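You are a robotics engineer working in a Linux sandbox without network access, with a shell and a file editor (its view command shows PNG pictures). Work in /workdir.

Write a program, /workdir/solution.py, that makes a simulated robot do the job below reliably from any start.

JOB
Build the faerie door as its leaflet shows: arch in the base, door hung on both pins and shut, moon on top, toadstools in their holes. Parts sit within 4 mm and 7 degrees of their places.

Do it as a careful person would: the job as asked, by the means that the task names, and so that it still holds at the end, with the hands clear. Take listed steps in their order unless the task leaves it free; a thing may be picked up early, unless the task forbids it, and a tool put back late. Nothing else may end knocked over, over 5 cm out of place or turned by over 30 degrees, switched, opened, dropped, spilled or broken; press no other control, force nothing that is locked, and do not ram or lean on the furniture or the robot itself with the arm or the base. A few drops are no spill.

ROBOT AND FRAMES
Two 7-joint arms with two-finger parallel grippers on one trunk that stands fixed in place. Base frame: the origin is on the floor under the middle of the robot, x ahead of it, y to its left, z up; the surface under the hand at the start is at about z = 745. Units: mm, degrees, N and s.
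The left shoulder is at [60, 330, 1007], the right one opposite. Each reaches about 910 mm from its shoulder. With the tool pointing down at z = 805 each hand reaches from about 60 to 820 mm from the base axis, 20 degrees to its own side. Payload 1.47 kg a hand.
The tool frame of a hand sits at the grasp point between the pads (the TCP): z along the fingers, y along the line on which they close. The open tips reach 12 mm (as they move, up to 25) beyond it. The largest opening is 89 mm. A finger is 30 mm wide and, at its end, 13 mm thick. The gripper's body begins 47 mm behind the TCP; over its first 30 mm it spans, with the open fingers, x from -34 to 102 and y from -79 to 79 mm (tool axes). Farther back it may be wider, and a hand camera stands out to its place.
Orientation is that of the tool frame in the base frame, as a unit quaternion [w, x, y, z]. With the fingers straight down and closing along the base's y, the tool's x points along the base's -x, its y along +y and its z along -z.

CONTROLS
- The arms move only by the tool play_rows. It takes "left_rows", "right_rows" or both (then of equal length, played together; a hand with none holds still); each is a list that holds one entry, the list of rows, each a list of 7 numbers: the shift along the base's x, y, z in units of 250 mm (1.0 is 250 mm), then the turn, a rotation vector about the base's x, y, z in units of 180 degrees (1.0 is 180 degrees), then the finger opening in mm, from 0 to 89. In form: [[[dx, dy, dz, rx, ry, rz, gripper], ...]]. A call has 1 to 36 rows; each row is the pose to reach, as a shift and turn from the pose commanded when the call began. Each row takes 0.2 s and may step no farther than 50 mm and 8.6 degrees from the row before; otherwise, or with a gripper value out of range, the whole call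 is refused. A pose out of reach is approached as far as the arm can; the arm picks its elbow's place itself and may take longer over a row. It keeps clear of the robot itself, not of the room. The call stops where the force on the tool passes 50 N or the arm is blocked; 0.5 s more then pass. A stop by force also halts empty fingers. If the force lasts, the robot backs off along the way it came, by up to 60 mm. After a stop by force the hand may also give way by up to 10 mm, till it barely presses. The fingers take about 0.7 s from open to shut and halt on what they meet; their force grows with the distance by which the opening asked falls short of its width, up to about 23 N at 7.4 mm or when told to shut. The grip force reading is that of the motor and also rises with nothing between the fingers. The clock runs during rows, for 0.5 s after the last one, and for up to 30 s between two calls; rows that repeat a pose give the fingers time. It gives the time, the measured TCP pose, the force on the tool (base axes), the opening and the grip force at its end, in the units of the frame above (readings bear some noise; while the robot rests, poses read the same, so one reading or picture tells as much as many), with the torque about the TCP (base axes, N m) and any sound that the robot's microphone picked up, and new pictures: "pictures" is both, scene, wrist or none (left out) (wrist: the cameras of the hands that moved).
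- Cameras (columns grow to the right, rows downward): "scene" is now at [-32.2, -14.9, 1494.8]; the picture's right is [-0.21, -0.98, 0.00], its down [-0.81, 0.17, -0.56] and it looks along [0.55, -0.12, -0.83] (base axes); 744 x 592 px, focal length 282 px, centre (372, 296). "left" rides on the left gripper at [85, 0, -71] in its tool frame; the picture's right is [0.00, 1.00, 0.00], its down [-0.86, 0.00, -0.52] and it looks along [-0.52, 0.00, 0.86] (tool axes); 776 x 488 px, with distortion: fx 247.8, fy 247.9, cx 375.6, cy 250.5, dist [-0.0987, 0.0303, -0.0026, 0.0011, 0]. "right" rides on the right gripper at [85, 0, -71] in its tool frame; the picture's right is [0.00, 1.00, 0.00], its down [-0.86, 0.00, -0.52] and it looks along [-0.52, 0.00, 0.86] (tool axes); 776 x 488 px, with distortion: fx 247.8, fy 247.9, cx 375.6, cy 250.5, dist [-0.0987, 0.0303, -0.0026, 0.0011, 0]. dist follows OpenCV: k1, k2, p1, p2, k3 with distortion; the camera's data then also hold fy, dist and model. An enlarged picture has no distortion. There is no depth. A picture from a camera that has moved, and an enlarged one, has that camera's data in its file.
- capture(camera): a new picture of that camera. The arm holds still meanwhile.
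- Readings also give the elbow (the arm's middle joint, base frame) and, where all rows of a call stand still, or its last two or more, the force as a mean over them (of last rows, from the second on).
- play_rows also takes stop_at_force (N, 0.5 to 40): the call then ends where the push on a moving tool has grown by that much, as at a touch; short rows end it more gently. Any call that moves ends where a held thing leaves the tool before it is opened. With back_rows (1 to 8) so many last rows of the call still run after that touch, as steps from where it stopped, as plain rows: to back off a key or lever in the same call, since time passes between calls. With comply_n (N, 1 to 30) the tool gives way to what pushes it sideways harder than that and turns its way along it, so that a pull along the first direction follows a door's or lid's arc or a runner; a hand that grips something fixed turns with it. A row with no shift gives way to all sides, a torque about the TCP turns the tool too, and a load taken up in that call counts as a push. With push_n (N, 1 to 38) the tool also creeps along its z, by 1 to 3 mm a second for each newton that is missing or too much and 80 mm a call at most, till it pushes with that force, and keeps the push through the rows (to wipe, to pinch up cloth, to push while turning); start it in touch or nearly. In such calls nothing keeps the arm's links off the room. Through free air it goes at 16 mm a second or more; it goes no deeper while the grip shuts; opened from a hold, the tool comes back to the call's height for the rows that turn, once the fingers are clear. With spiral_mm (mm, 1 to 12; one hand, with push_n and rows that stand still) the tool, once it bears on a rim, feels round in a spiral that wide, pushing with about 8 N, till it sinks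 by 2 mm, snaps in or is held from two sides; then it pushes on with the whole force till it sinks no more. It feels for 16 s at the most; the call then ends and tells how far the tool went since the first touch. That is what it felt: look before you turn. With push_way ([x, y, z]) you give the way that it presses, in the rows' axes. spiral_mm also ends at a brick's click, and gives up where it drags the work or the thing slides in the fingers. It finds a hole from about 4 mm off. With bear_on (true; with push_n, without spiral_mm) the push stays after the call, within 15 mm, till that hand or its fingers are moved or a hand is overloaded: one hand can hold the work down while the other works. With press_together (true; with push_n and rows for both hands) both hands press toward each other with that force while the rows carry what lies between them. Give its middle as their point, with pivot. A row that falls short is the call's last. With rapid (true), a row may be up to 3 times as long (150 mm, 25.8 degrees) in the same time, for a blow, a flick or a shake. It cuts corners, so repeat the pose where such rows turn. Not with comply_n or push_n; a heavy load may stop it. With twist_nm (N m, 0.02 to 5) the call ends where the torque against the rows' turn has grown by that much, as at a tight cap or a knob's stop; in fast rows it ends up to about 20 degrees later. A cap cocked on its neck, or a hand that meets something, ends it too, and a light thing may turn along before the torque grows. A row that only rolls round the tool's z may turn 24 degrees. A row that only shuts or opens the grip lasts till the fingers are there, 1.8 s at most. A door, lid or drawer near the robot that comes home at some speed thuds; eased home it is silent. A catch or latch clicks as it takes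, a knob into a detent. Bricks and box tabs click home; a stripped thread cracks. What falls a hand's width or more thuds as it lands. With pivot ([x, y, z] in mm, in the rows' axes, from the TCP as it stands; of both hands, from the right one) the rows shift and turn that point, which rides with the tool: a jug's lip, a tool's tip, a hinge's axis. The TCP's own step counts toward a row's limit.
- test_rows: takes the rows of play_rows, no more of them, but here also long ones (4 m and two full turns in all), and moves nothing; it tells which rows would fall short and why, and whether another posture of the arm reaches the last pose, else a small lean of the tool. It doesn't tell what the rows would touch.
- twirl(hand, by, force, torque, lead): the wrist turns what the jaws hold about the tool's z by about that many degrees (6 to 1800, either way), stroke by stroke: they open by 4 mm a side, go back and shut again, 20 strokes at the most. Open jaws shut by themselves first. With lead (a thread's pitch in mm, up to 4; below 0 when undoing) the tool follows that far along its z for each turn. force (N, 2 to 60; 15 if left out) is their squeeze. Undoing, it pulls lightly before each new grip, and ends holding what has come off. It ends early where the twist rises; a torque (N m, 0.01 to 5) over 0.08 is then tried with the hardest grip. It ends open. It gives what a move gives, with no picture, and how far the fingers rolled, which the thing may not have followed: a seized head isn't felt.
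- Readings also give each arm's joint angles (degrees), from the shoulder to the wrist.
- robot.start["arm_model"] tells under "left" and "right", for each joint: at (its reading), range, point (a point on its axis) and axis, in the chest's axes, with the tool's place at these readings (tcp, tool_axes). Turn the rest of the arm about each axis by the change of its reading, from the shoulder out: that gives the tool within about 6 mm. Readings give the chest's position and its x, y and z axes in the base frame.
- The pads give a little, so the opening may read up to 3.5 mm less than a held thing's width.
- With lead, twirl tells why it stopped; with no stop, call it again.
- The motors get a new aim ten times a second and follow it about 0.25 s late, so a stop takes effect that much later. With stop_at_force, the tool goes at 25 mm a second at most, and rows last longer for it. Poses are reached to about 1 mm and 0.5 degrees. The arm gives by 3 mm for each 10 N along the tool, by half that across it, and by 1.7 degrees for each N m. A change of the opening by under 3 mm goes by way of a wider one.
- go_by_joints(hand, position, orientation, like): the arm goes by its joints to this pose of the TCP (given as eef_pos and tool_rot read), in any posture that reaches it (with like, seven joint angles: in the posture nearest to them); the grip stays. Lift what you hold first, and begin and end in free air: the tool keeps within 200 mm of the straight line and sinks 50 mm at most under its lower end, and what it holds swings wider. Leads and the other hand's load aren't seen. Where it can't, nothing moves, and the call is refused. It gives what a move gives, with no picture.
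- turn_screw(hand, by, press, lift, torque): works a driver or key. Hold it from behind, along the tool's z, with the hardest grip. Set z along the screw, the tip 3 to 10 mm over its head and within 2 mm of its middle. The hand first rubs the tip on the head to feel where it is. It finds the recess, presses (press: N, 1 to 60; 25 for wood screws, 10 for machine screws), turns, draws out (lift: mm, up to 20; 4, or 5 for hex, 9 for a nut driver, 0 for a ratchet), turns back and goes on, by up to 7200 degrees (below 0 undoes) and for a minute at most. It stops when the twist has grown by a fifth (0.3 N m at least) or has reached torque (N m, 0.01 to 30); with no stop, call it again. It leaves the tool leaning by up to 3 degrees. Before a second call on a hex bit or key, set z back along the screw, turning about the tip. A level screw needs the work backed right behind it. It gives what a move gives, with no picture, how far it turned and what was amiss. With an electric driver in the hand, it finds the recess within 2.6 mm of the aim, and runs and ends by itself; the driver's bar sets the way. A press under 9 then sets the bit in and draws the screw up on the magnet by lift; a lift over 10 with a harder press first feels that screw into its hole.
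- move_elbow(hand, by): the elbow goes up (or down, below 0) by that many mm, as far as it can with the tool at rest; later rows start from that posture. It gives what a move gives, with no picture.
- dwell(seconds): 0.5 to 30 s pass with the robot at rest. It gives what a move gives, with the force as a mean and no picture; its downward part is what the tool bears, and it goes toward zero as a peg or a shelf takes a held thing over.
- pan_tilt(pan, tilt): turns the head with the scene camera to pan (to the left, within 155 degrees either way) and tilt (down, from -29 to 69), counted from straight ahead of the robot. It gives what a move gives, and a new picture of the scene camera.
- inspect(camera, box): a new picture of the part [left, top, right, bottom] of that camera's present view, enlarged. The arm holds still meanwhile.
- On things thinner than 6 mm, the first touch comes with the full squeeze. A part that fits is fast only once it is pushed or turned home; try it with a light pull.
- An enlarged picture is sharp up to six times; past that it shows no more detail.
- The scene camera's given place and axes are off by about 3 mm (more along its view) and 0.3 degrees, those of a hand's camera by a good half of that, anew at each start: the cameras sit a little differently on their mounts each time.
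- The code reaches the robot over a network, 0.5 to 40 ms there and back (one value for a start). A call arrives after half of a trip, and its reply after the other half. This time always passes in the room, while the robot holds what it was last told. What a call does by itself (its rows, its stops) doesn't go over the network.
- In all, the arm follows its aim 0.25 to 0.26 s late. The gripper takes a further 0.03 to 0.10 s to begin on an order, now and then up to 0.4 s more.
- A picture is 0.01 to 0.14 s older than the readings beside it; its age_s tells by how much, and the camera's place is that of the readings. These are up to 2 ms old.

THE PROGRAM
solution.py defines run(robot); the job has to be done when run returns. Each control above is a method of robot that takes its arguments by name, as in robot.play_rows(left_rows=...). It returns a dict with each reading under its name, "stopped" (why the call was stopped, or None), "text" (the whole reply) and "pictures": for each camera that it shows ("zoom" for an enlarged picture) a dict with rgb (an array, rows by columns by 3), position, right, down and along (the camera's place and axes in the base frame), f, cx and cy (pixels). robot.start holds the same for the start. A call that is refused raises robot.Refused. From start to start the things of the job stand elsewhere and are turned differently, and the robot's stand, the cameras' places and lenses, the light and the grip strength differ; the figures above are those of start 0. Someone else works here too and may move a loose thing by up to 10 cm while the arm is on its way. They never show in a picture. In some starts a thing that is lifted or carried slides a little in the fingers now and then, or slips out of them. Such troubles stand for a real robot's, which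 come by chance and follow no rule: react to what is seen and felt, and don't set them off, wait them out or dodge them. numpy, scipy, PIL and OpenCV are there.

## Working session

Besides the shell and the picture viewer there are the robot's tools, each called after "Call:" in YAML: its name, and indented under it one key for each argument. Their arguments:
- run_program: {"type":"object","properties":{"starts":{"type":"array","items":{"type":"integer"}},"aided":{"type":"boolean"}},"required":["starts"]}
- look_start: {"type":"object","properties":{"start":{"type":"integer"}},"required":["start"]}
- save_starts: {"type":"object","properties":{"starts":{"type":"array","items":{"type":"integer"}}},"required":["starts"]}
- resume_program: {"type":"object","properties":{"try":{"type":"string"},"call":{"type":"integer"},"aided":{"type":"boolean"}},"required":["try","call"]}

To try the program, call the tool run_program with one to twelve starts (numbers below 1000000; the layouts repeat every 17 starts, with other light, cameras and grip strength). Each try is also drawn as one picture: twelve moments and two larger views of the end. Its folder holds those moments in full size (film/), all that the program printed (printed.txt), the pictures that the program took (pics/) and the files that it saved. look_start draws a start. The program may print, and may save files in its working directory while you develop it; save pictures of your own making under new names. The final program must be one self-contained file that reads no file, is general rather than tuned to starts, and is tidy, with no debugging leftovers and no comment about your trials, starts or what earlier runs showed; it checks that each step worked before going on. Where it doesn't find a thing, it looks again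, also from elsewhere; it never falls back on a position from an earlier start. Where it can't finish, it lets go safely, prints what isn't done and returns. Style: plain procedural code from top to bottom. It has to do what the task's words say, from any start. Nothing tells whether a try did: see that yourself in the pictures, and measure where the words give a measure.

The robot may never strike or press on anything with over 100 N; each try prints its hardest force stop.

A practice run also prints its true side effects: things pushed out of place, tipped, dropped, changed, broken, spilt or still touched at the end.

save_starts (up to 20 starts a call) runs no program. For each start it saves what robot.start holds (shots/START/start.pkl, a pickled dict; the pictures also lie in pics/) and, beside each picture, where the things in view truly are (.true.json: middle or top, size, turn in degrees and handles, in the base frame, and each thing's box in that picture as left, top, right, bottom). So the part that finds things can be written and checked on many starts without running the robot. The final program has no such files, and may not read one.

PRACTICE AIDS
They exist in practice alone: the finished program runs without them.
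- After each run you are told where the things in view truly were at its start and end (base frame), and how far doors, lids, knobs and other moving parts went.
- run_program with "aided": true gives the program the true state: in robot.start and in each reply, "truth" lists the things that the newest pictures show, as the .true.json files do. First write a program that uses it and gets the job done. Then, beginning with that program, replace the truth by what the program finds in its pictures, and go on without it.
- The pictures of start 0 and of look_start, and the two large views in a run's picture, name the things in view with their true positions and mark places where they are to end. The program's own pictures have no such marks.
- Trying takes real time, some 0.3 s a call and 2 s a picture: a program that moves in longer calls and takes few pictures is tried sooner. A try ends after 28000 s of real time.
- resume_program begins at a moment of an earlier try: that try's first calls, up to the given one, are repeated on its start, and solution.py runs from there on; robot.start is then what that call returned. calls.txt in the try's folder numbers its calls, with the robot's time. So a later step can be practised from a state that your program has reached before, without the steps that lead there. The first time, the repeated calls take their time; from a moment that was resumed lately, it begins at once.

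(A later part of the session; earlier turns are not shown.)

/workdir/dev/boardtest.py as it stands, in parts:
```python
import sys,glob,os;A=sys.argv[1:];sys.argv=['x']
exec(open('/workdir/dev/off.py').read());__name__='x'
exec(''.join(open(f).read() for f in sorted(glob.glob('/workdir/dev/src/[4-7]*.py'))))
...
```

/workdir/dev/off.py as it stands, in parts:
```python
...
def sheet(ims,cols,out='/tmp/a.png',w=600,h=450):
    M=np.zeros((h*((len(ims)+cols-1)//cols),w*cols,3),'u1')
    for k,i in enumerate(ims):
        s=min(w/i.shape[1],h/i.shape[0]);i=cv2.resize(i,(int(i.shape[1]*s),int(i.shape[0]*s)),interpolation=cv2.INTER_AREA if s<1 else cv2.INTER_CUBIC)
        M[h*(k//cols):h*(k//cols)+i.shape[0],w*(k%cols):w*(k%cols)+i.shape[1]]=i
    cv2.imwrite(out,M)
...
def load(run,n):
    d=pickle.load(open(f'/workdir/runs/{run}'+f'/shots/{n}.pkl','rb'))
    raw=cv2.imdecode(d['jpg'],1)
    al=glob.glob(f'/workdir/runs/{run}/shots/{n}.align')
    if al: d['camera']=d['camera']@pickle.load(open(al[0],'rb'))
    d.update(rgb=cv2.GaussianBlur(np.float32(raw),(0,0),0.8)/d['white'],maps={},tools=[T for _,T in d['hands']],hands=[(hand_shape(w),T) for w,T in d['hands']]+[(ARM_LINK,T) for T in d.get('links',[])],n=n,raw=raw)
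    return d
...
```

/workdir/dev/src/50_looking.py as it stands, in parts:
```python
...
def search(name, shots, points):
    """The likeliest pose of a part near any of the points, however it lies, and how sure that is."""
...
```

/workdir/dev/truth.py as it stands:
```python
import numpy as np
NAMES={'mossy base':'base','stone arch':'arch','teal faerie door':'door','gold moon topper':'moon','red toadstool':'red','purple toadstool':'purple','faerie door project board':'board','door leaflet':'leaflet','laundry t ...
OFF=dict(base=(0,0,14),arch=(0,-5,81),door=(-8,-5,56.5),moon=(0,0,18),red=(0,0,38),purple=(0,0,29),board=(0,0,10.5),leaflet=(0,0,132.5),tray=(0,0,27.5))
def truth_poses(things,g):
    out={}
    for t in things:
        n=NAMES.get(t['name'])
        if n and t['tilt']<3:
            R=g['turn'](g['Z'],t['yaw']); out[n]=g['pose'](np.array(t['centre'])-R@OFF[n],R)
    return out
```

```bash
cd /workdir; sed -n '353,416p;515,545p' runs/030_start83/log.txt | grep -v "plan_move" | cut -c1-200
```

```text
294  565s  unfinished 
296  571s   play l 56 <422.8,-138.6,988.4 yaw-150.0 z(0.433,0.250,-0.87)> e [-0.1  0.  -0.4] 0.4 F [-0.5  0.3 -0.4] w 88.4 q [ 49  25  18  85 -38  78 -73]   
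298  575s   play l 24 <504.9,-103.7,1015.0 yaw-60.0 z(0.000,0.000,-1.00)> e [ 0.7 -0.2  0.1] 0.4 F [0.7 0.4 0.7] w 88.4 q [ 38  31  10  67  -6  82 -13]   
300  581s   play l 24 <548.1,-71.2,1007.1 yaw30.0 z(-0.224,-0.129,-0.97)> e [ 0.7 -0.4  0. ] 0.5 F [ 0.6 -0.1  0. ] w 88.4 q [34 42  0 50 14 94 64]   
301  582s   measure base [#113,#114,#115] <488.5,-77.5,754.1 yaw-147.3 z(-0.000,-0.000,1.00)> sure 0.66 moved [0.3 0. ] 
301  582s   measure base [#113,#114,#115] <488.5,-77.5,754.1 yaw-147.3 z(-0.000,-0.000,1.00)> sure 0.66 moved [0.3 0. ] 
301  582s   measure arch [#113,#114,#115] <503.4,-97.6,770.7 yaw-154.6 z(-0.010,-0.010,1.00)> sure 0.15 moved [3.8 1.4] 
301  582s   measure door [#113,#114,#115] <501.2,-83.0,786.0 yaw-153.8 z(-0.063,-0.030,1.00)> sure 0.03 moved [3.6 2.9] 
301  582s   measure moon [#113,#114,#115] <501.5,-98.1,920.2 yaw29.4 z(-0.001,0.045,1.00)> sure 0.08 moved [3.4 2.9] 
301  582s   measure red [#113,#114,#115] <418.5,-91.8,766.3 yaw32.7 z(-0.024,-0.016,1.00)> sure 0.64 moved [2.6 1.8] 
301  582s   measure purple [#113,#114,#115] <532.9,-16.3,766.6 yaw-147.8 z(0.042,0.037,1.00)> sure 0.78 moved [3.1 3.3] 
301  582s  unfinished -> [arch,door,moon]
301  582s  fit_part arch 
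301  582s   locate arch 
302  584s    play l 20 <508.9,-101.3,1015.0 yaw-30.0 z(0.000,0.000,-1.00)> e [-1.4  0.8  0.1] 0.2 F [0.  0.3 0. ] w 88.4 q [40 31  6 67 -3 82 16]   
304  588s    play l 22 <474.8,-138.6,1007.1 yaw-120.0 z(0.129,0.224,-0.97)> e [ 0.9 -0.4  0.2] 0.1 F [ 0.4  0.3 -0.5] w 88.4 q [ 45  41  17  54 -24  94 -61]   
305  588s    measure base [#116,#117] <487.9,-76.7,754.2 yaw-147.5 z(-0.000,-0.000,1.00)> sure 0.50 moved [1.  0.2] 
305  588s    measure base [#116,#117] <487.9,-76.7,754.2 yaw-147.5 z(-0.000,-0.000,1.00)> sure 0.50 moved [1.  0.2] 
305  589s    measure arch [#116,#117] <505.1,-94.2,770.4 yaw-154.8 z(-0.037,-0.048,1.00)> sure 0.25 moved [3.9 3.7] 
305  589s    measure arch [#116,#117] <505.6,-94.9,770.1 yaw26.0 z(-0.038,-0.047,1.00)> sure 0.24 moved [3.9 3.5] 
305  589s    search arch -> [<506.3,-102.9,768.4 yaw-147.3 z(-0.007,-0.008,1.00)>,0.62] (0.5s)
305  589s   locate -> True
305  589s  fit_part -> True
305  589s  fit_part door 
305  589s   locate door 
306  592s    play l 19 <466.2,-99.8,971.6 yaw-150.0 z(0.224,0.129,-0.97)> e [-0.8  0.9 -0.9] 0.3 F [-0.3 -0.4  0.1] w 88.4 q [ 34  23  22  89 -25  70 -86]   
309  597s    play l 45 <515.0,-56.9,971.6 yaw60.0 z(-0.129,-0.224,-0.97)> e [-1.5 -0.6  1. ] 0.1 F [-0.4 -0.4  0.4] w 88.4 q [38 23 -4 86 18 70 88]   
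310  598s    measure arch [#118,#119] <506.0,-103.5,768.4 yaw-147.1 z(-0.004,-0.004,1.00)> sure 0.73 moved [0.6 0.4] 
310  598s    measure arch [#118,#119] <506.0,-103.5,768.4 yaw-147.1 z(-0.004,-0.004,1.00)> sure 0.73 moved [0.6 0.4] 
310  598s    measure door [#118,#119] <496.1,-87.5,785.5 yaw-154.7 z(-0.004,-0.042,1.00)> sure 0.15 moved [4.2 2.2] 
310  598s    measure door [#118,#119] <493.7,-84.8,790.1 yaw26.3 z(0.062,-0.011,1.00)> sure 0.09 moved [6.5 4.5] 
310  600s    search door -> [<521.9,-81.6,883.0 yaw-147.6 z(-0.376,-0.220,-0.90)>,0.33] (1.8s)
310  600s   locate -> True
310  601s    locate moon 
311  604s     play l 9 <511.7,-83.9,1044.2 yaw60.0 z(-0.129,-0.224,-0.97)> e [ 1.  -0.2 -1.2] 0.1 F [-0.4 -0.2  0.1] w 88.4 q [39 26 -3 71 16 82 94]   
313  607s     play l 23 <493.9,-83.6,1044.1 yaw-60.0 z(0.000,0.000,-1.00)> e [0.4 0.5 1.2] 0.3 F [-0.3 -0.4 -0.5] w 88.4 q [ 35  26  12  69  -5  85 -14]   
314  608s     measure arch [#120,#121] <506.1,-103.8,768.4 yaw-147.1 z(-0.005,-0.003,1.00)> sure 0.56 moved [0.3 0.1] 
314  608s     measure arch [#120,#121] <506.1,-103.8,768.4 yaw-147.1 z(-0.005,-0.003,1.00)> sure 0.56 moved [0.3 0.1] 
314  608s     measure moon [#120,#121] <501.2,-97.6,916.4 yaw20.7 z(0.024,-0.028,1.00)> sure 0.11 moved [5.4 7.4] 
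314  609s     search moon -> [<502.2,-123.1,888.1 yaw-19.9 z(-0.457,-0.884,-0.10)>,0.34] (0.8s)
315  610s     play l 6 <485.8,-126.4,993.4 yaw-60.0 z(0.000,0.000,-1.00)> e [-1.6 -0.2 -1.1] 0.2 F [ 0.2 -1.   1.1] w 88.4 q [39 32 13 70 -7 79 -9]   
317  613s     play l 25 <508.0,-132.6,993.4 yaw30.0 z(-0.224,-0.129,-0.97)> e [ 1.2  0.1 -0. ] 0.1 F [-0.3  0.4 -0.1] w 88.4 q [39 44  2 49 12 92 71]   
318  614s     measure arch [#122,#123] <505.7,-103.8,768.4 yaw-147.3 z(-0.001,-0.003,1.00)> sure 0.67 moved [0.4 0.3] 
318  614s     measure arch [#122,#123] <505.7,-103.8,768.4 yaw-147.3 z(-0.001,-0.003,1.00)> sure 0.67 moved [0.4 0.3] 
318  614s     measure moon [#122,#123] <499.6,-121.7,878.2 yaw-30.8 z(-0.395,-0.912,0.11)> sure 0.00 moved [10.3 13.3] 
318  615s     search moon -> [<483.5,-106.3,901.6 yaw26.7 z(0.451,-0.052,0.89)>,0.42] (0.9s)
319  618s     play l 16 <499.9,-96.1,1023.2 yaw60.0 z(-0.129,-0.224,-0.97)> e [-0.3 -0.3 -0.4] 0.2 F [0.  0.3 0.5] w 88.4 q [41 26 -3 75 16 78 95]   
321  621s     play l 28 <472.4,-70.4,1015.9 yaw120.0 z(0.250,-0.433,-0.87)> e [ 0.2 -0.6  0.4] 0.4 F [-0.1  0.3  0.6] w 88.4 q [ 48   1  -6 119  16  32 151]   
322  622s     measure arch [#124,#125] <505.8,-103.7,768.4 yaw-147.1 z(-0.002,-0.002,1.00)> sure 0.56 moved [0.1 0.2] 
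322  622s     measure arch [#124,#125] <505.8,-103.7,768.4 yaw-147.1 z(-0.002,-0.002,1.00)> sure 0.56 moved [0.1 0.2] 
322  622s     measure moon [#124,#125] <480.8,-108.3,903.3 yaw31.7 z(0.553,-0.057,0.83)> sure 0.02 moved [3.8 7.3] 
322  623s     search moon -> [<500.4,-114.9,924.0 yaw-131.5 z(0.427,0.285,-0.86)>,0.18] (0.8s)
322  623s     survey 
404  786s      measure arch [#150,#151,#152,#153] <506.8,-103.1,767.9 yaw-147.1 z(-0.014,-0.009,1.00)> sure 0.56 moved [1.4 1. ] 
404  786s    locate -> False
404  786s   next_move door -> None (186.1s)
404  786s   shove door 
404  845s    !! shove there is no way to move the door
404  845s   recover 
404  845s   locate door 
406  857s    play r 12 <514.3,-67.1,969.9 yaw60.0 z(-0.129,-0.224,-0.97)> e [0.6 0.3 0. ] 0.3 F [0.2 0.4 0.8] w 88.9 q [ 31  22   3  86  -8  85 -25]   
408  861s    play r 29 <470.9,-78.5,969.9 yaw150.0 z(0.224,-0.129,-0.97)> e [-0.8 -0.2  0.1] 0.4 F [-0.8 -0.6  0.1] w 88.9 q [  27   -2   10  121  -16   56 -105]   
409  862s    measure arch [#154,#155] <505.9,-103.0,767.9 yaw-147.1 z(-0.006,-0.009,1.00)> sure 0.74 moved [0.8 0.5] 
409  862s    measure arch [#154,#155] <506.0,-103.1,767.9 yaw-147.1 z(-0.006,-0.009,1.00)> sure 0.74 moved [0.8 0.4] 
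409  862s    measure door [#154,#155] <499.8,-93.2,785.4 yaw-147.0 z(-0.019,-0.010,1.00)> sure 0.73 moved [0.5 0.3] 
409  862s    measure door [#154,#155] <500.1,-93.4,785.0 yaw32.6 z(-0.021,-0.008,1.00)> sure 0.66 moved [0.6 0.7] 
409  862s   locate -> True
409  862s   door_angle -> -0.08 (0.0s)
409  862s  fit_part -> True
409  862s  fit_part moon 
409  862s   locate moon 
410  866s    play r 36 <502.9,-120.3,956.6 yaw-0.0 z(-0.259,0.000,-0.97)> e [ 0.6  0.6 -0.2] 0.2 F [ 0.4 -0.9  0. ] w 88.9 q [23 16  0 97  6 81 21]   
412  869s    play r 27 <490.7,-132.2,956.6 yaw-90.0 z(0.000,0.259,-0.97)> e [-0.2 -1.3 -0.5] 0.3 F [ 0.6 -0.5  0.4] w 88.9 q [ 23  -2  -4 123  17  55 100]   
413  870s    measure arch [#156,#157] <506.0,-103.4,767.9 yaw-147.1 z(-0.002,-0.005,1.00)> sure 0.82 moved [0.4 0.3] 
413  870s    measure arch [#156,#157] <506.0,-103.4,767.9 yaw-147.1 z(-0.003,-0.005,1.00)> sure 0.82 moved [0.4 0.3] 
413  870s    measure moon [#156,#157] <503.5,-113.5,857.0 yaw75.4 z(-0.844,-0.354,-0.40)> sure 0.00 moved [ 2.2 10.3] 
413  870s    search moon -> [<401.5,-64.3,818.8 yaw138.5 z(-0.437,-0.878,-0.20)>,0.13] (0.5s)
413  870s    survey 
414  872s     play r 6 <490.4,-141.2,1025.1 yaw-89.9 z(0.003,0.255,-0.97)> e [-0.6  0.7  0.3] 0.2 F [ 0.  -0.3 -0.6] w 88.9 q [ 22  -6  -4 116  15  66 102]   
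416  876s     play r 45 <405.7,133.4,1009.6 yaw120.0 z(0.000,0.000,-1.00)> e [0.5 0.2 2.6] 0.3 F [ 0.1  0.  -0.3] w 88.9 q [ 42  21  14  84  -5  76 -64]   
418  879s     play r 26 <455.3,-120.7,1009.6 yaw30.0 z(0.000,0.000,-1.00)> e [ 0.1 -1.2 -1.9] 0.2 F [ 0.8  0.  -0.7] w 88.9 q [ 28  -6   0 116   0  69  -2]   
421  884s     play r 40 <336.4,-69.9,991.4 yaw-150.0 z(0.224,0.129,-0.97)> e [-0.7 -0.8 -0.7] 0.3 F [ 0.3 -0.1 -0.6] w 88.9 q [  58  -30  -11  145  -13   51 -156]   
422  885s     measure base [#158,#159,#160] <487.9,-76.8,754.1 yaw-147.2 z(-0.000,-0.000,1.00)> sure 0.73 moved [0.4 0. ] 
```

```bash
cd /workdir; cat > /tmp/v.py <<'EOF'
import pickle,cv2,sys,numpy as np
exec(open('/workdir/dev/off.py').read())
run=sys.argv[1];ims=[]
for n in sys.argv[2:]:
    p=pickle.load(open(f'/workdir/runs/{run}/shots/{n}.pkl','rb'));im=cv2.imdecode(p['jpg'],1)[...,::-1].copy()
    cv2.putText(im,f"{n} {p['cam']}",(5,30),0,1,(0,255,255),2);ims.append(im)
sheet(ims,3,w=520,h=350)
EOF
python3 /tmp/v.py 030_start83 68 69 70 71 72 73 74 75 77; grep -h "next_move red" runs/0*_start{15,32,49,66}/log.txt | cut -c1-220; grep -c . /dev/null; grep -h -A22 "next_move red" runs/027_start66/log.txt | cut -c1-200 | tail -14
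```

```text
147  609s   next_move red -> [red,right,grasp(1, -80, 180)c21<0.0,16.4,36.9 yaw-90.0 z(0.000,-0.985,-0.17)>,goal(base<68.0,-26.0,13.0 yaw-140.0 z(0.000,0.000,1.00)>)] (8.7s)
156  355s   next_move red -> [red,right,grasp(1, -80, 180)c21<0.0,16.4,36.9 yaw-90.0 z(0.000,-0.985,-0.17)>,goal(base<68.0,-26.0,13.0 yaw-140.0 z(0.000,0.000,1.00)>)] (3.8s)
151  356s   next_move red -> [red,right,grasp(1, -80, 180)c24<0.0,16.4,36.9 yaw-90.0 z(0.000,-0.985,-0.17)>,goal(base<68.0,-26.0,13.0 yaw-140.0 z(0.000,0.000,1.00)>)] (5.2s)
147  276s   next_move red -> [red,right,grasp(1, -80, 180)c24<0.0,18.4,37.2 yaw-90.0 z(0.000,-0.985,-0.17)>,goal(base<68.0,-26.0,13.0 yaw-140.0 z(0.000,0.000,1.00)>)] (5.1s)
0
157  288s    play r 1 <598.6,148.3,780.5 yaw-6.0 z(0.099,-0.010,-1.00)> e [ 0.2 -0.4 -0.7] 0.2 F [-0.3  0.6 -0.1] w 28.3 q [41 63  3 51 -8 62 52] 4  
158  289s    play r 6 <598.8,147.9,779.8 yaw-5.8 z(0.097,-0.013,-1.00)> e [0.2 0.  0.3] 0.0 F [ 0.4 -0.7 -0.4] w 13.8 q [41 63  3 51 -8 62 52]   
159  291s    play r 11 <599.0,147.9,805.1 yaw-5.8 z(0.097,-0.013,-1.00)> e [0.2 0.3 0.3] 0.0 F [ 0.5  0.4 -0.9] w 13.8 q [41 61  3 50 -8 65 52]   
159  291s   put right goal(base<68.0,-26.0,13.0 yaw-140.0 z(0.000,0.000,1.00)>) 
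161  301s    play r 61 <399.9,-64.4,841.6 yaw-24.1 z(0.899,-0.401,-0.17)> e [ 0.7 -0.2  0.9] 0.2 F [ 0.   0.4 -0.8] w 13.8 q [ 93  26 -23 136 -78  73 159]   
162  302s    measure base [#58] <488.5,-65.7,754.1 yaw-154.0 z(-0.000,0.000,1.00)> sure 0.81 moved [0.4 0. ] 
162  302s    measure base [#58] <488.5,-65.7,754.1 yaw-154.0 z(-0.000,0.000,1.00)> sure 0.81 moved [0.4 0. ] 
162  302s    line_up right goal(base<68.0,-26.0,13.0 yaw-140.0 z(0.000,0.000,1.00)>) 
165  306s     hold red #59 [0.56, 0.7] shift [-1.7  0.2  2. ] turn [ 0.1 -0.4  0.4] [0.73, 0.73] 
166  307s     play r 2 <398.1,-63.6,835.5 yaw-21.8 z(0.900,-0.403,-0.17)> e [ 0.  -0.1 -1.2] 0.3 F [0.5 1.1 0.1] w 13.8 q [ 93  28 -22 136 -77  73 160] 5  
167  307s     play r 1 <398.1,-63.6,835.5 yaw-21.8 z(0.900,-0.403,-0.17)> e [ 0.  -0.1 -0.1] 0.2 F [-0.3  0.3 -0.4] w 13.8 q [ 93  28 -22 136 -77  74 159] 5  
170  311s     hold red #62 [0.58, 0.69] shift [ 0.1 -0.  -0.4] turn [0.  0.1 0. ] [0.65, 0.65] 
171  312s     play r 3 <398.4,-63.7,825.3 yaw-21.8 z(0.900,-0.403,-0.17)> e [-0.4 -0.1 -0.3] 0.2 F [-0.6 -0.4 -1. ] w 13.8 q [ 92  30 -22 135 -77  73 160] 5  
171  312s    lower right goal(base<68.0,-26.0,13.0 yaw-140.0 z(0.000,0.000,1.00)>) False 
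```

View /tmp/a.png

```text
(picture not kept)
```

```bash
cd /workdir; grep -n "did not get there" -B9 -A6 runs/030_start82/log.txt | cut -c1-215 | head -40; echo; grep -n "measure base\|!!\|HEARD\|next_move\|fit_part\|shut_door" runs/030_start84/log.txt | cut -c1-190 | head -50
```

```text
174-143  288s     play l 5 <544.0,-144.6,970.5 yaw-6.9 z(-0.008,0.008,-1.00)> e [ 0.6 -1.8 -0.1] 0.5 F [-0.7 -0.5  0.6] w 11.0 q [45 51 -1 41  0 88 38] 5  
175-144  289s     play l 1 <544.0,-144.6,970.5 yaw-6.9 z(-0.008,0.008,-1.00)> e [ 0.1  0.7 -0.1] 0.5 F [-0.7 -0.6 -0.7] w 11.0 q [45 51  0 40  0 90 37] 5  
176-144  289s    lower left goal(arch<0.0,0.0,153.0 yaw0.0 z(0.000,0.000,1.00)>) False 
177-145  293s     play l 10 <544.0,-144.6,955.5 yaw-6.9 z(-0.008,0.008,-1.00)> e [ 0.6 -0.8  2.6] 0.3 F [-0.4  0.4 -0.4] w 11.0 q [44 50  0 44  0 86 37] 3 ose now lies on the row's line, as far along as the tool got
178-148  296s     hold moon #50 [0.74, 0.76] shift [-0.  -0.3  0.2] turn [-0.1  0.   0.8] [0.74, 0.74, 0.25] 
179-148  296s    lower -> True
180-148  296s    let_go left 
181-149  298s     play l 6 <544.6,-145.4,958.1 yaw-7.0 z(-0.012,0.005,-1.00)> e [0.  0.1 0. ] 0.0 F [ 0.  -0.7  0.4] w 24.6 q [44 50  0 44  0 86 37]   
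182-150  299s     play l 9 <545.1,-145.6,1002.1 yaw-7.0 z(-0.012,0.005,-1.00)> e [-0.6  1.4 -8.7] 0.0 F [ 0.7 -0.4  0. ] w 24.6 q [ 44  59   0  22   0 100  37]   
183:150  299s     !! let_go the left arm did not get there (None)
184:150  299s    !! put the left arm did not get there (None)
185-150  299s   recover 
186-151  300s    play l 3 <544.8,-144.3,1015.0 yaw-7.0 z(-0.012,0.005,-1.00)> e [ -1.6   1.7 -16. ] 0.0 F [0.  0.1 0.4] w 24.6 q [ 44  58   0  23   0 100  37]   
187-151  300s   locate moon 
188-152  300s    play l 2 <543.4,-142.7,1015.0 yaw-7.0 z(-0.012,0.005,-1.00)> e [ -1.6   1.7 -11.3] 0.0 F [ 0.1  0.3 -0.2] w 24.6 q [ 44  57   0  24   1 100  37]   
189-155  305s    play r 12 <549.1,-161.1,1045.3 yaw-90.0 z(0.000,0.259,-0.97)> e [-0.5 -3.1  1.1] 0.3 F [-0.4 -0.1  1.1] w 88.8 q [ 19   4  -6 101  16  72  98]   
190-157  309s    play r 29 <564.4,-145.6,1045.3 yaw-0.0 z(-0.259,0.000,-0.97)> e [ 0.3  2.4 -1.9] 0.3 F [-0.6 -0.5  0. ] w 88.8 q [ 19  26  -1  68   5 100  18]   

10: 16   32s   measure base [#2] <510.2,-65.0,753.9 yaw-171.8 z(-0.000,-0.000,1.00)> sure 0.84 moved [0. 0.] 
11: 16   32s   measure base [#3] <510.2,-65.0,753.9 yaw-171.8 z(-0.000,-0.000,1.00)> sure 0.74 moved [0. 0.] 
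12: 16   32s   measure base [#4] <510.2,-65.0,753.9 yaw-171.8 z(-0.000,-0.000,1.00)> sure 0.83 moved [0. 0.] 
13: 16   32s   measure base [#5] <510.2,-65.0,753.9 yaw-171.8 z(-0.000,-0.000,1.00)> sure 0.80 moved [0. 0.] 
21: 28   54s   measure base [#6] <510.1,-64.9,754.2 yaw-171.7 z(-0.000,0.000,1.00)> sure 0.81 moved [0. 0.] 
22: 28   54s   measure base [#7] <510.1,-64.9,754.2 yaw-171.7 z(-0.000,0.000,1.00)> sure 0.63 moved [0. 0.] 
23: 28   54s   measure base [#8] <510.1,-64.9,754.2 yaw-171.7 z(-0.000,0.000,1.00)> sure 0.84 moved [0. 0.] 
24: 28   54s   measure base [#9] <510.1,-64.9,754.2 yaw-171.7 z(-0.000,0.000,1.00)> sure 0.37 moved [0. 0.] 
31: 37   70s   measure base [#10,#11,#12] <509.7,-65.4,754.0 yaw-171.8 z(-0.000,0.000,1.00)> sure 0.51 moved [0.6 0. ] 
42: 41   80s  fit_part arch 
50: 46   90s   next_move arch -> [arch,left,grasp(0, 0, 0)c5<0.0,0.0,141.7 yaw180.0 z(0.000,0.000,-1.00)>,goal(base<0.0,32.0,13.7 yaw0.0 z(0.000,0.000,1.00)>)] (0.9s)
61: 55  113s    measure base [#17] <510.0,-64.8,754.0 yaw-171.7 z(-0.000,0.000,1.00)> sure 0.87 moved [0.7 0.1] 
62: 55  113s    measure base [#17] <510.0,-64.8,754.0 yaw-171.7 z(-0.000,0.000,1.00)> sure 0.87 moved [0.7 0.1] 
78: 72  138s    measure base [#24,#25] <509.5,-65.3,754.1 yaw-171.7 z(-0.000,0.000,1.00)> sure 0.90 moved [0.7 0. ] 
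79: 72  138s    measure base [#24,#25] <509.5,-65.3,754.1 yaw-171.7 z(-0.000,-0.000,1.00)> sure 0.90 moved [0.7 0. ] 
83: 72  138s  fit_part -> True
84: 72  138s  fit_part door 
92: 76  145s   next_move door -> [door,left,grasp(0, 0, 0)c4<0.0,0.0,104.4 yaw180.0 z(0.000,0.000,-1.00)>,goal(arch<-27.0,-59.3,18.0 yaw-70.0 z(0.000,0.000,1.00)>)] (0.6s)
101: 83  158s    !! put the door left the fingers
109: 90  170s     measure base [#29,#30,#31] <513.5,-65.5,754.1 yaw-171.3 z(-0.000,-0.000,1.00)> sure 0.03 moved [4.1 0.4] 
129: 99  198s   next_move door -> [door,right,grasp(0, 0, 0)c4<0.0,0.0,104.4 yaw180.0 z(0.000,0.000,-1.00)>,goal(arch<-27.0,-59.3,18.0 yaw-70.0 z(0.000,0.000,1.00)>)] (0.2s)
166:134  258s   shut_door 
181:142  281s  fit_part -> True
182:142  281s  fit_part moon 
192:150  301s   next_move moon -> [moon,right,grasp(2, 20, 180)c7<0.0,-2.6,37.1 yaw-90.0 z(0.000,0.342,-0.94)>,goal(arch<0.0,0.0,153.0 yaw0.0 z(0.000,0.000,1.00)>)] (11.0s)
224:175  346s  fit_part -> True
225:175  346s  fit_part red 
233:179  355s   next_move red -> [red,right,grasp(0, 0, 180)c0<0.0,0.0,69.3 yaw-90.0 z(0.000,0.000,-1.00)>,goal(base<68.0,-26.0,13.0 yaw40.0 z(0.000,0.000,1.00)>)] (1.5s)
243:187  368s    measure base [#70] <517.5,-91.6,753.9 yaw179.0 z(-0.000,0.000,1.00)> sure 0.67 moved [0.8 0.3] 
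244:187  368s    measure base [#70] <517.5,-91.6,753.9 yaw179.0 z(-0.000,0.000,1.00)> sure 0.67 moved [0.8 0.3] 
258:201  396s    measure base [#77,#78] <517.8,-92.0,754.0 yaw179.1 z(0.000,0.000,1.00)> sure 0.74 moved [0.5 0.1] 
259:201  396s    measure base [#77,#78] <517.8,-92.0,754.0 yaw179.1 z(0.000,0.000,1.00)> sure 0.74 moved [0.5 0.1] 
263:201  396s  fit_part -> True
264:201  396s  fit_part purple 
272:205  408s   next_move purple -> [purple,left,grasp(0, 0, 180)c0<0.0,0.0,56.0 yaw-90.0 z(0.000,0.000,-1.00)>,goal(base<-73.9,-28.0,13.0 yaw-40.0 z(0.000,0.000,1.00)>)] (1.9s)
285:219  440s    measure base [#82] <517.9,-92.3,754.0 yaw179.3 z(0.000,0.000,1.00)> sure 0.59 moved [0.3 0.2] 
286:219  440s    measure base [#82] <517.9,-92.3,754.0 yaw179.3 z(0.000,0.000,1.00)> sure 0.59 moved [0.3 0.2] 
302:237  468s    measure base [#89,#90] <518.2,-91.9,753.9 yaw179.2 z(0.000,0.000,1.00)> sure 0.73 moved [0.6 0.1] 
303:237  468s    measure base [#89,#90] <518.2,-91.9,753.9 yaw179.2 z(0.000,0.000,1.00)> sure 0.73 moved [0.6 0.1] 
307:237  469s  fit_part -> True
312:244  482s   measure base [#91,#92,#93] <517.8,-92.2,753.9 yaw179.2 z(-0.000,0.000,1.00)> sure 0.55 moved [0.6 0. ] 
313:244  482s   measure base [#91,#92,#93] <517.8,-92.2,753.9 yaw179.2 z(-0.000,0.000,1.00)> sure 0.55 moved [0.6 0. ] 
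```

```bash
cd /workdir; sed -n 92,130p runs/030_start84/log.txt | cut -c1-215; python3 /tmp/v.py 030_start84 28 29 30 31 32 33 34 35 36
```

```text
 76  145s   next_move door -> [door,left,grasp(0, 0, 0)c4<0.0,0.0,104.4 yaw180.0 z(0.000,0.000,-1.00)>,goal(arch<-27.0,-59.3,18.0 yaw-70.0 z(0.000,0.000,1.00)>)] (0.6s)
 76  145s   take left door grasp(0, 0, 0)c4<0.0,0.0,104.4 yaw180.0 z(0.000,0.000,-1.00)> 
 77  148s    play l 23 <374.8,102.0,911.6 yaw90.1 z(-0.004,0.004,-1.00)> e [-0.4 -0.9  0.2] 0.3 F [0.9 0.6 0.2] w 20.4 q [ 54 -12 -18 138  -4  54 130]   
 78  149s    measure door [#28] <374.1,102.5,753.6 yaw-90.3 z(0.004,-0.004,1.00)> sure 0.81 moved [0.1 0.4] 
 79  150s    play l 1 <374.6,102.0,901.6 yaw89.7 z(-0.004,0.004,-1.00)> e [ 0.3  0.3 -0.6] 0.4 F [0.1 0.3 0.1] w 20.4 q [ 54 -11 -18 140  -4  51 130]   
 80  151s    play l 11 <374.5,102.1,858.0 yaw89.7 z(-0.004,0.004,-1.00)> e [-0.1  0.2 -0.2] 0.3 F [ 0.  -0.2  0.5] w 20.4 q [ 54  -6 -18 143  -3  43 128] 4  
 81  152s    play l 6 <374.4,102.3,857.8 yaw89.5 z(0.000,0.006,-1.00)> e [0.2 0.1 0.1] 0.6 F [ 0.6  0.3 -0.2] w 6.2 q [ 54  -6 -18 143  -2  43 127]   
 82  155s    play l 11 <374.6,102.4,882.9 yaw89.5 z(-0.007,-0.001,-1.00)> e [ 0.1 -0.1  0.3] 0.0 F [-0.4  0.2  0.3] w 6.2 q [ 53  -9 -17 141  -3  48 128]   
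 82  155s   put left goal(arch<-27.0,-59.3,18.0 yaw-70.0 z(0.000,0.000,1.00)>) 
 83  158s    !! put the door left the fingers
 83  158s   recover 
 84  159s    play l 9 <412.6,72.0,1024.5 yaw51.2 z(0.001,0.003,-1.00)> e [0.  1.2 0.3] 0.0 F [0.4 0.6 0.3] w 0.0 q [ 53  -8 -16 116  -3  72  90]   
 84  159s   locate door 
 84  159s    survey 
 85  161s     play l 25 <513.9,93.9,991.2 yaw-0.0 z(-0.259,0.000,-0.97)> e [-0.5 -0.6  0.2] 0.3 F [-1.5  0.6 -1. ] w 88.9 q [ 42  20 -22  86  12  89  19]   
 87  165s     play l 19 <432.3,-179.2,1009.3 yaw-60.0 z(0.000,0.000,-1.00)> e [ 0.3  0.6 -0.3] 0.1 F [0.7 0.3 0.6] w 88.9 q [56 33 -4 64  2 82 -7]   
 89  169s     play l 31 <327.5,-77.6,991.2 yaw-150.0 z(0.224,0.129,-0.97)> e [-0.3 -0.5 -0.5] 0.5 F [-0.8  0.8  0.1] w 88.9 q [ 56   3   7 110 -16  69 -81]   
 90  170s     measure base [#29,#30,#31] <513.5,-65.5,754.1 yaw-171.3 z(-0.000,-0.000,1.00)> sure 0.03 moved [4.1 0.4] 
 90  170s     search_flat base -> [<517.7,-92.4,754.0 yaw179.3 z(-0.000,0.000,1.00)>,0.50] (0.4s)
 90  171s     measure board [#29,#30,#31] <424.0,-36.1,745.0 yaw-97.7 z(-0.000,-0.000,1.00)> sure 0.09 moved [14.   7.4] 
 90  171s     search_flat board -> [<428.6,-39.9,745.0 yaw-99.5 z(-0.000,0.000,1.00)>,0.26] (0.3s)
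 91  172s     play l 4 <321.9,-81.2,1014.2 yaw-150.4 z(0.219,0.128,-0.97)> e [-0.1 -0.1  0.2] 0.0 F [-1.   0.1 -0.2] w 88.9 q [ 56   2   8 107 -16  72 -81]   
 94  176s     align base [ 2.9 -0.2 -1. ] [-0.01, -0.17, -0.17] 0.73
 94  176s     measure leaflet [#32] <742.2,173.5,745.0 yaw-89.5 z(-0.000,0.000,1.00)> sure 0.32 moved [1.  0.3] 
 94  179s     search door -> [<411.6,93.9,753.0 yaw-99.9 z(-0.004,-0.001,1.00)>,0.49] (3.5s)
 94  180s     measure red [#29,#30,#31,#32] <301.8,-33.4,744.8 yaw55.5 z(0.052,0.029,1.00)> sure 0.16 moved [7.9 3.2] 
 94  182s     search red -> [<317.5,-27.3,753.7 yaw142.7 z(-0.007,0.002,1.00)>,0.48] (2.8s)
 94  182s     measure purple [#29,#30,#31,#32] <236.5,-280.1,745.1 yaw62.3 z(0.006,-0.039,1.00)> sure 0.56 moved [2.5 1.8] 
 94  183s     measure moon [#29,#30,#31,#32] <336.5,-330.6,749.9 yaw-50.3 z(0.900,-0.314,0.30)> sure 0.17 moved [ 1.1 10.4] 
 94  184s     search moon -> [<344.8,-331.3,745.2 yaw159.8 z(0.024,-0.020,1.00)>,0.41] (1.6s)
 94  184s     measure arch [#29,#30,#31,#32] <517.7,-124.3,767.6 yaw179.1 z(0.000,-0.002,1.00)> sure 0.54 moved [0.3 0.5] 
 96  192s    play l 14 <426.2,120.4,937.8 yaw60.0 z(-0.129,-0.224,-0.97)> e [ 0.1  1.  -0.2] 0.3 F [ 1.1  0.5 -0.1] w 88.9 q [ 22  -6   0 129  17  60  74]   
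 98  197s    play l 25 <438.7,78.3,937.8 yaw-30.0 z(-0.224,0.129,-0.97)> e [ 0.3 -0.2  0.2] 0.5 F [-0.1  0.1  0.4] w 88.9 q [ 27  11   7 107   0  78   3]   
 99  198s    measure door [#33,#34] <411.2,95.5,754.0 yaw-99.4 z(0.004,-0.008,1.00)> sure 0.64 moved [2.  0.8] 
 99  198s    measure door [#33,#34] <413.1,95.5,754.1 yaw81.1 z(-0.012,-0.011,1.00)> sure 0.35 moved [2.5 1.2] 
 99  198s   locate -> True
 99  198s    plan_move door -> [right,grasp(0, 0, 0)c4<0.0,0.0,104.4 yaw180.0 z(0.000,0.000,-1.00)>,goal(arch<-27.0,-59.3,18.0 yaw-70.0 z(0.000,0.000,1.00)>)] (0.2s)
 99  198s   next_move door -> [door,right,grasp(0, 0, 0)c4<0.0,0.0,104.4 yaw180.0 z(0.000,0.000,-1.00)>,goal(arch<-27.0,-59.3,18.0 yaw-70.0 z(0.000,0.000,1.00)>)] (0.2s)
 99  198s   take right door grasp(0, 0, 0)c4<0.0,0.0,104.4 yaw180.0 z(0.000,0.000,-1.00)> 
```

View /tmp/a.png

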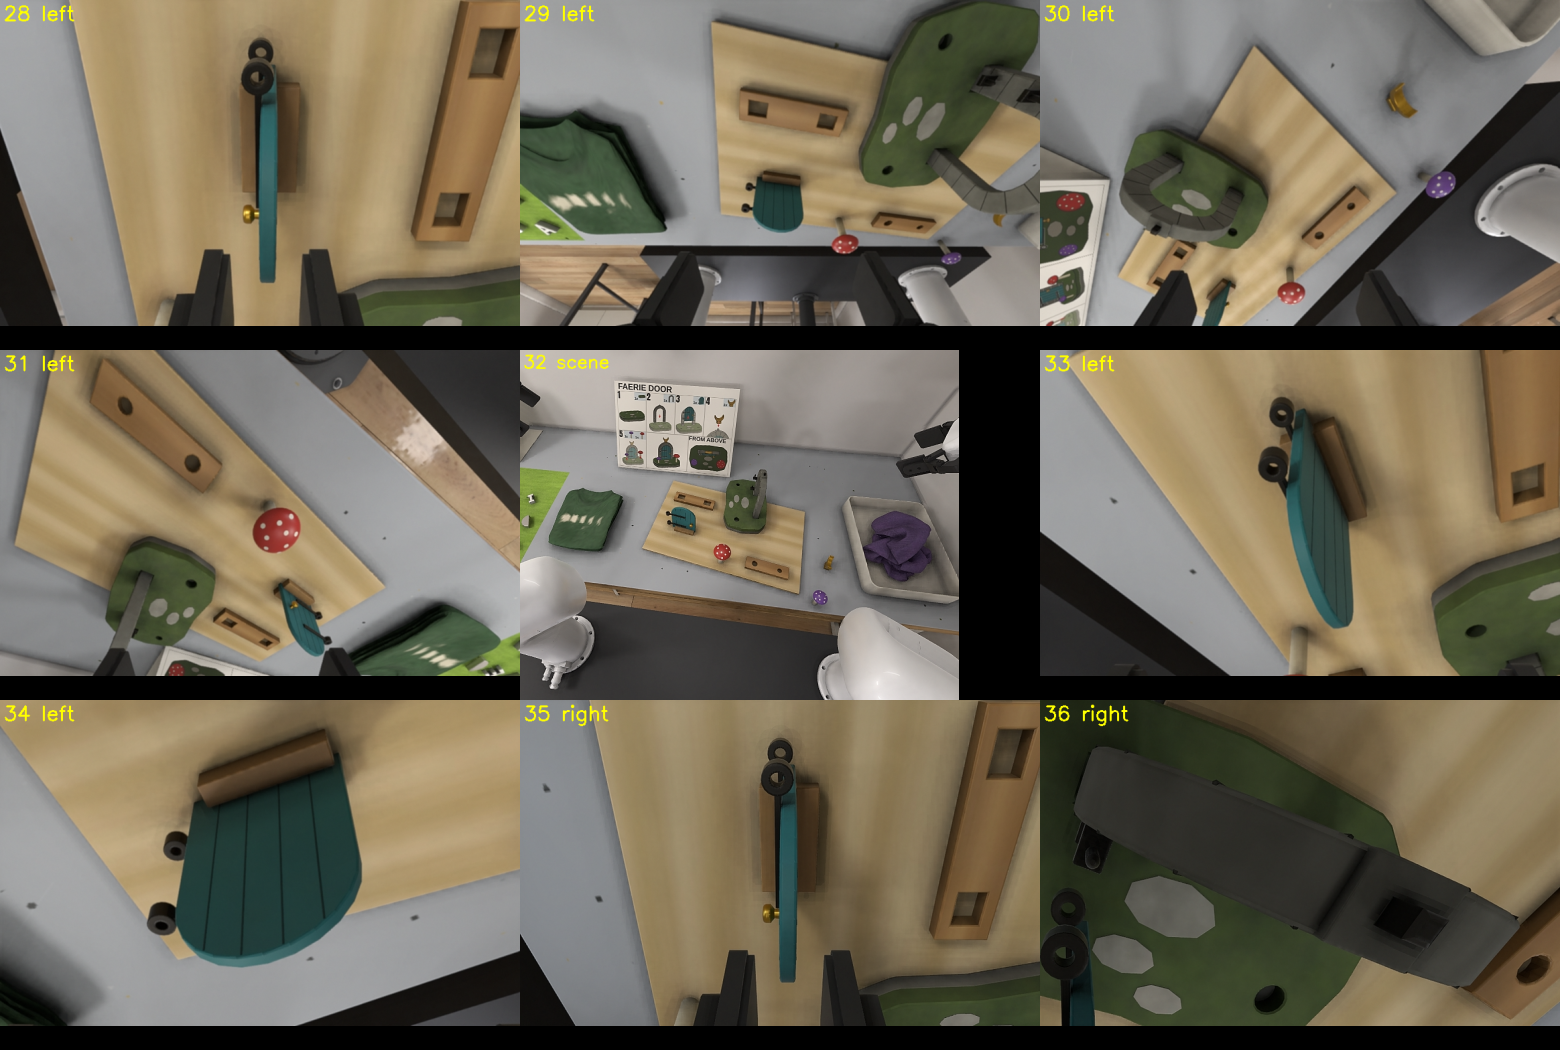

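```bash
cd /workdir; python3 - <<'EOF'
import re,glob,numpy as np
n=0
for f in sorted(glob.glob('runs/0[123]*/log.txt')):
    if f[5:8]<'018' or f[5:8] in('021','022','023','024','028','029'): continue
    last=''
    for l in open(f):
        if ' play ' in l: last=l
        m=re.search(r'hold (\w+) #\d+ \[.*?\] shift \[(.*?)\] turn \[(.*?)\]',l)
        if m:
            n+=1;s=np.array(m[2].split(),float);t=np.array(m[3].split(),float)
            if np.linalg.norm(s)>5 or np.linalg.norm(t)>7: print(f[5:-8],l[:4],m[1],s,t,'after',re.search(r'play \w (\d+)',last)[1])
        if 'left the fingers' in l and '!!' in l: print(f[5:-8],l.strip()[:70])
print(n)
EOF
```

```text
018_start17 119  door [-3.9 -0.   6.8] [ 0.1  2.7 -0.9] after 1
018_start18 171  red [ 3.   2.2 -4.7] [ 0.8 -2.9 -1. ] after 57
019_start28  87  door [-0.2 -0.1  5.1] [ 0.3 -0.4 -0.5] after 37
019_start29  68  arch [ 0.3  0.4 15. ] [-0.1  0.2  0.1] after 28
019_start30  55  arch [ 2.3 -0.8 22.9] [ 0.3  0.2 -0.2] after 35
025_start45  81  door [-1.  -1.1 16.4] [ 0.3  0.1 -0.6] after 39
025_start48  66  arch [0.2 0.  5.6] [0.2 0.1 0.2] after 39
025_start48 101  door [-0.6  0.4  5.1] [ 0.1  0.  -0.4] after 34
025_start48 152  359s    !! put the moon left the fingers
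025_start50  59  arch [0.1 0.3 6.2] [ 0.2 -0.1 -0.1] after 31
026_start57  91  door [-0.3  0.1  7.1] [-0.1 -0.3 -0.3] after 14
026_start57 170  moon [0.4 1.1 4.9] [  0.7 -27.   -0.4] after 49
026_start64  56  arch [-3.2  0.   6.3] [ 0.  -1.6 -0.2] after 37
026_start64 153  286s    !! put the moon left the fingers
027_start67 138  250s    !! put the moon left the fingers
027_start67 241  441s    !! put the purple left the fingers
027_start68 176  red [-0.4  5.7 -2.2] [-5.  -0.8  0.9] after 44
027_start70 162  303s    !! put the red left the fingers
027_start71 204  357s    !! take the purple left the fingers
030_start78  92  door [-0.6 -0.3  6.4] [-0.3 -0.7 -0.3] after 31
030_start78 140  281s    !! put the moon left the fingers
030_start78 216  red [-0.4  4.9 -2.9] [-4.8 -0.4  0.8] after 40
030_start83 198  red [ 21.1   0.2 -15.7] [ -0.7 -80.9   1.1] after 64
030_start84 83  158s    !! put the door left the fingers
030_start84 113  door [-2.  -0.1  7.8] [ 0.3 -2.1 -0.5] after 27
854
```

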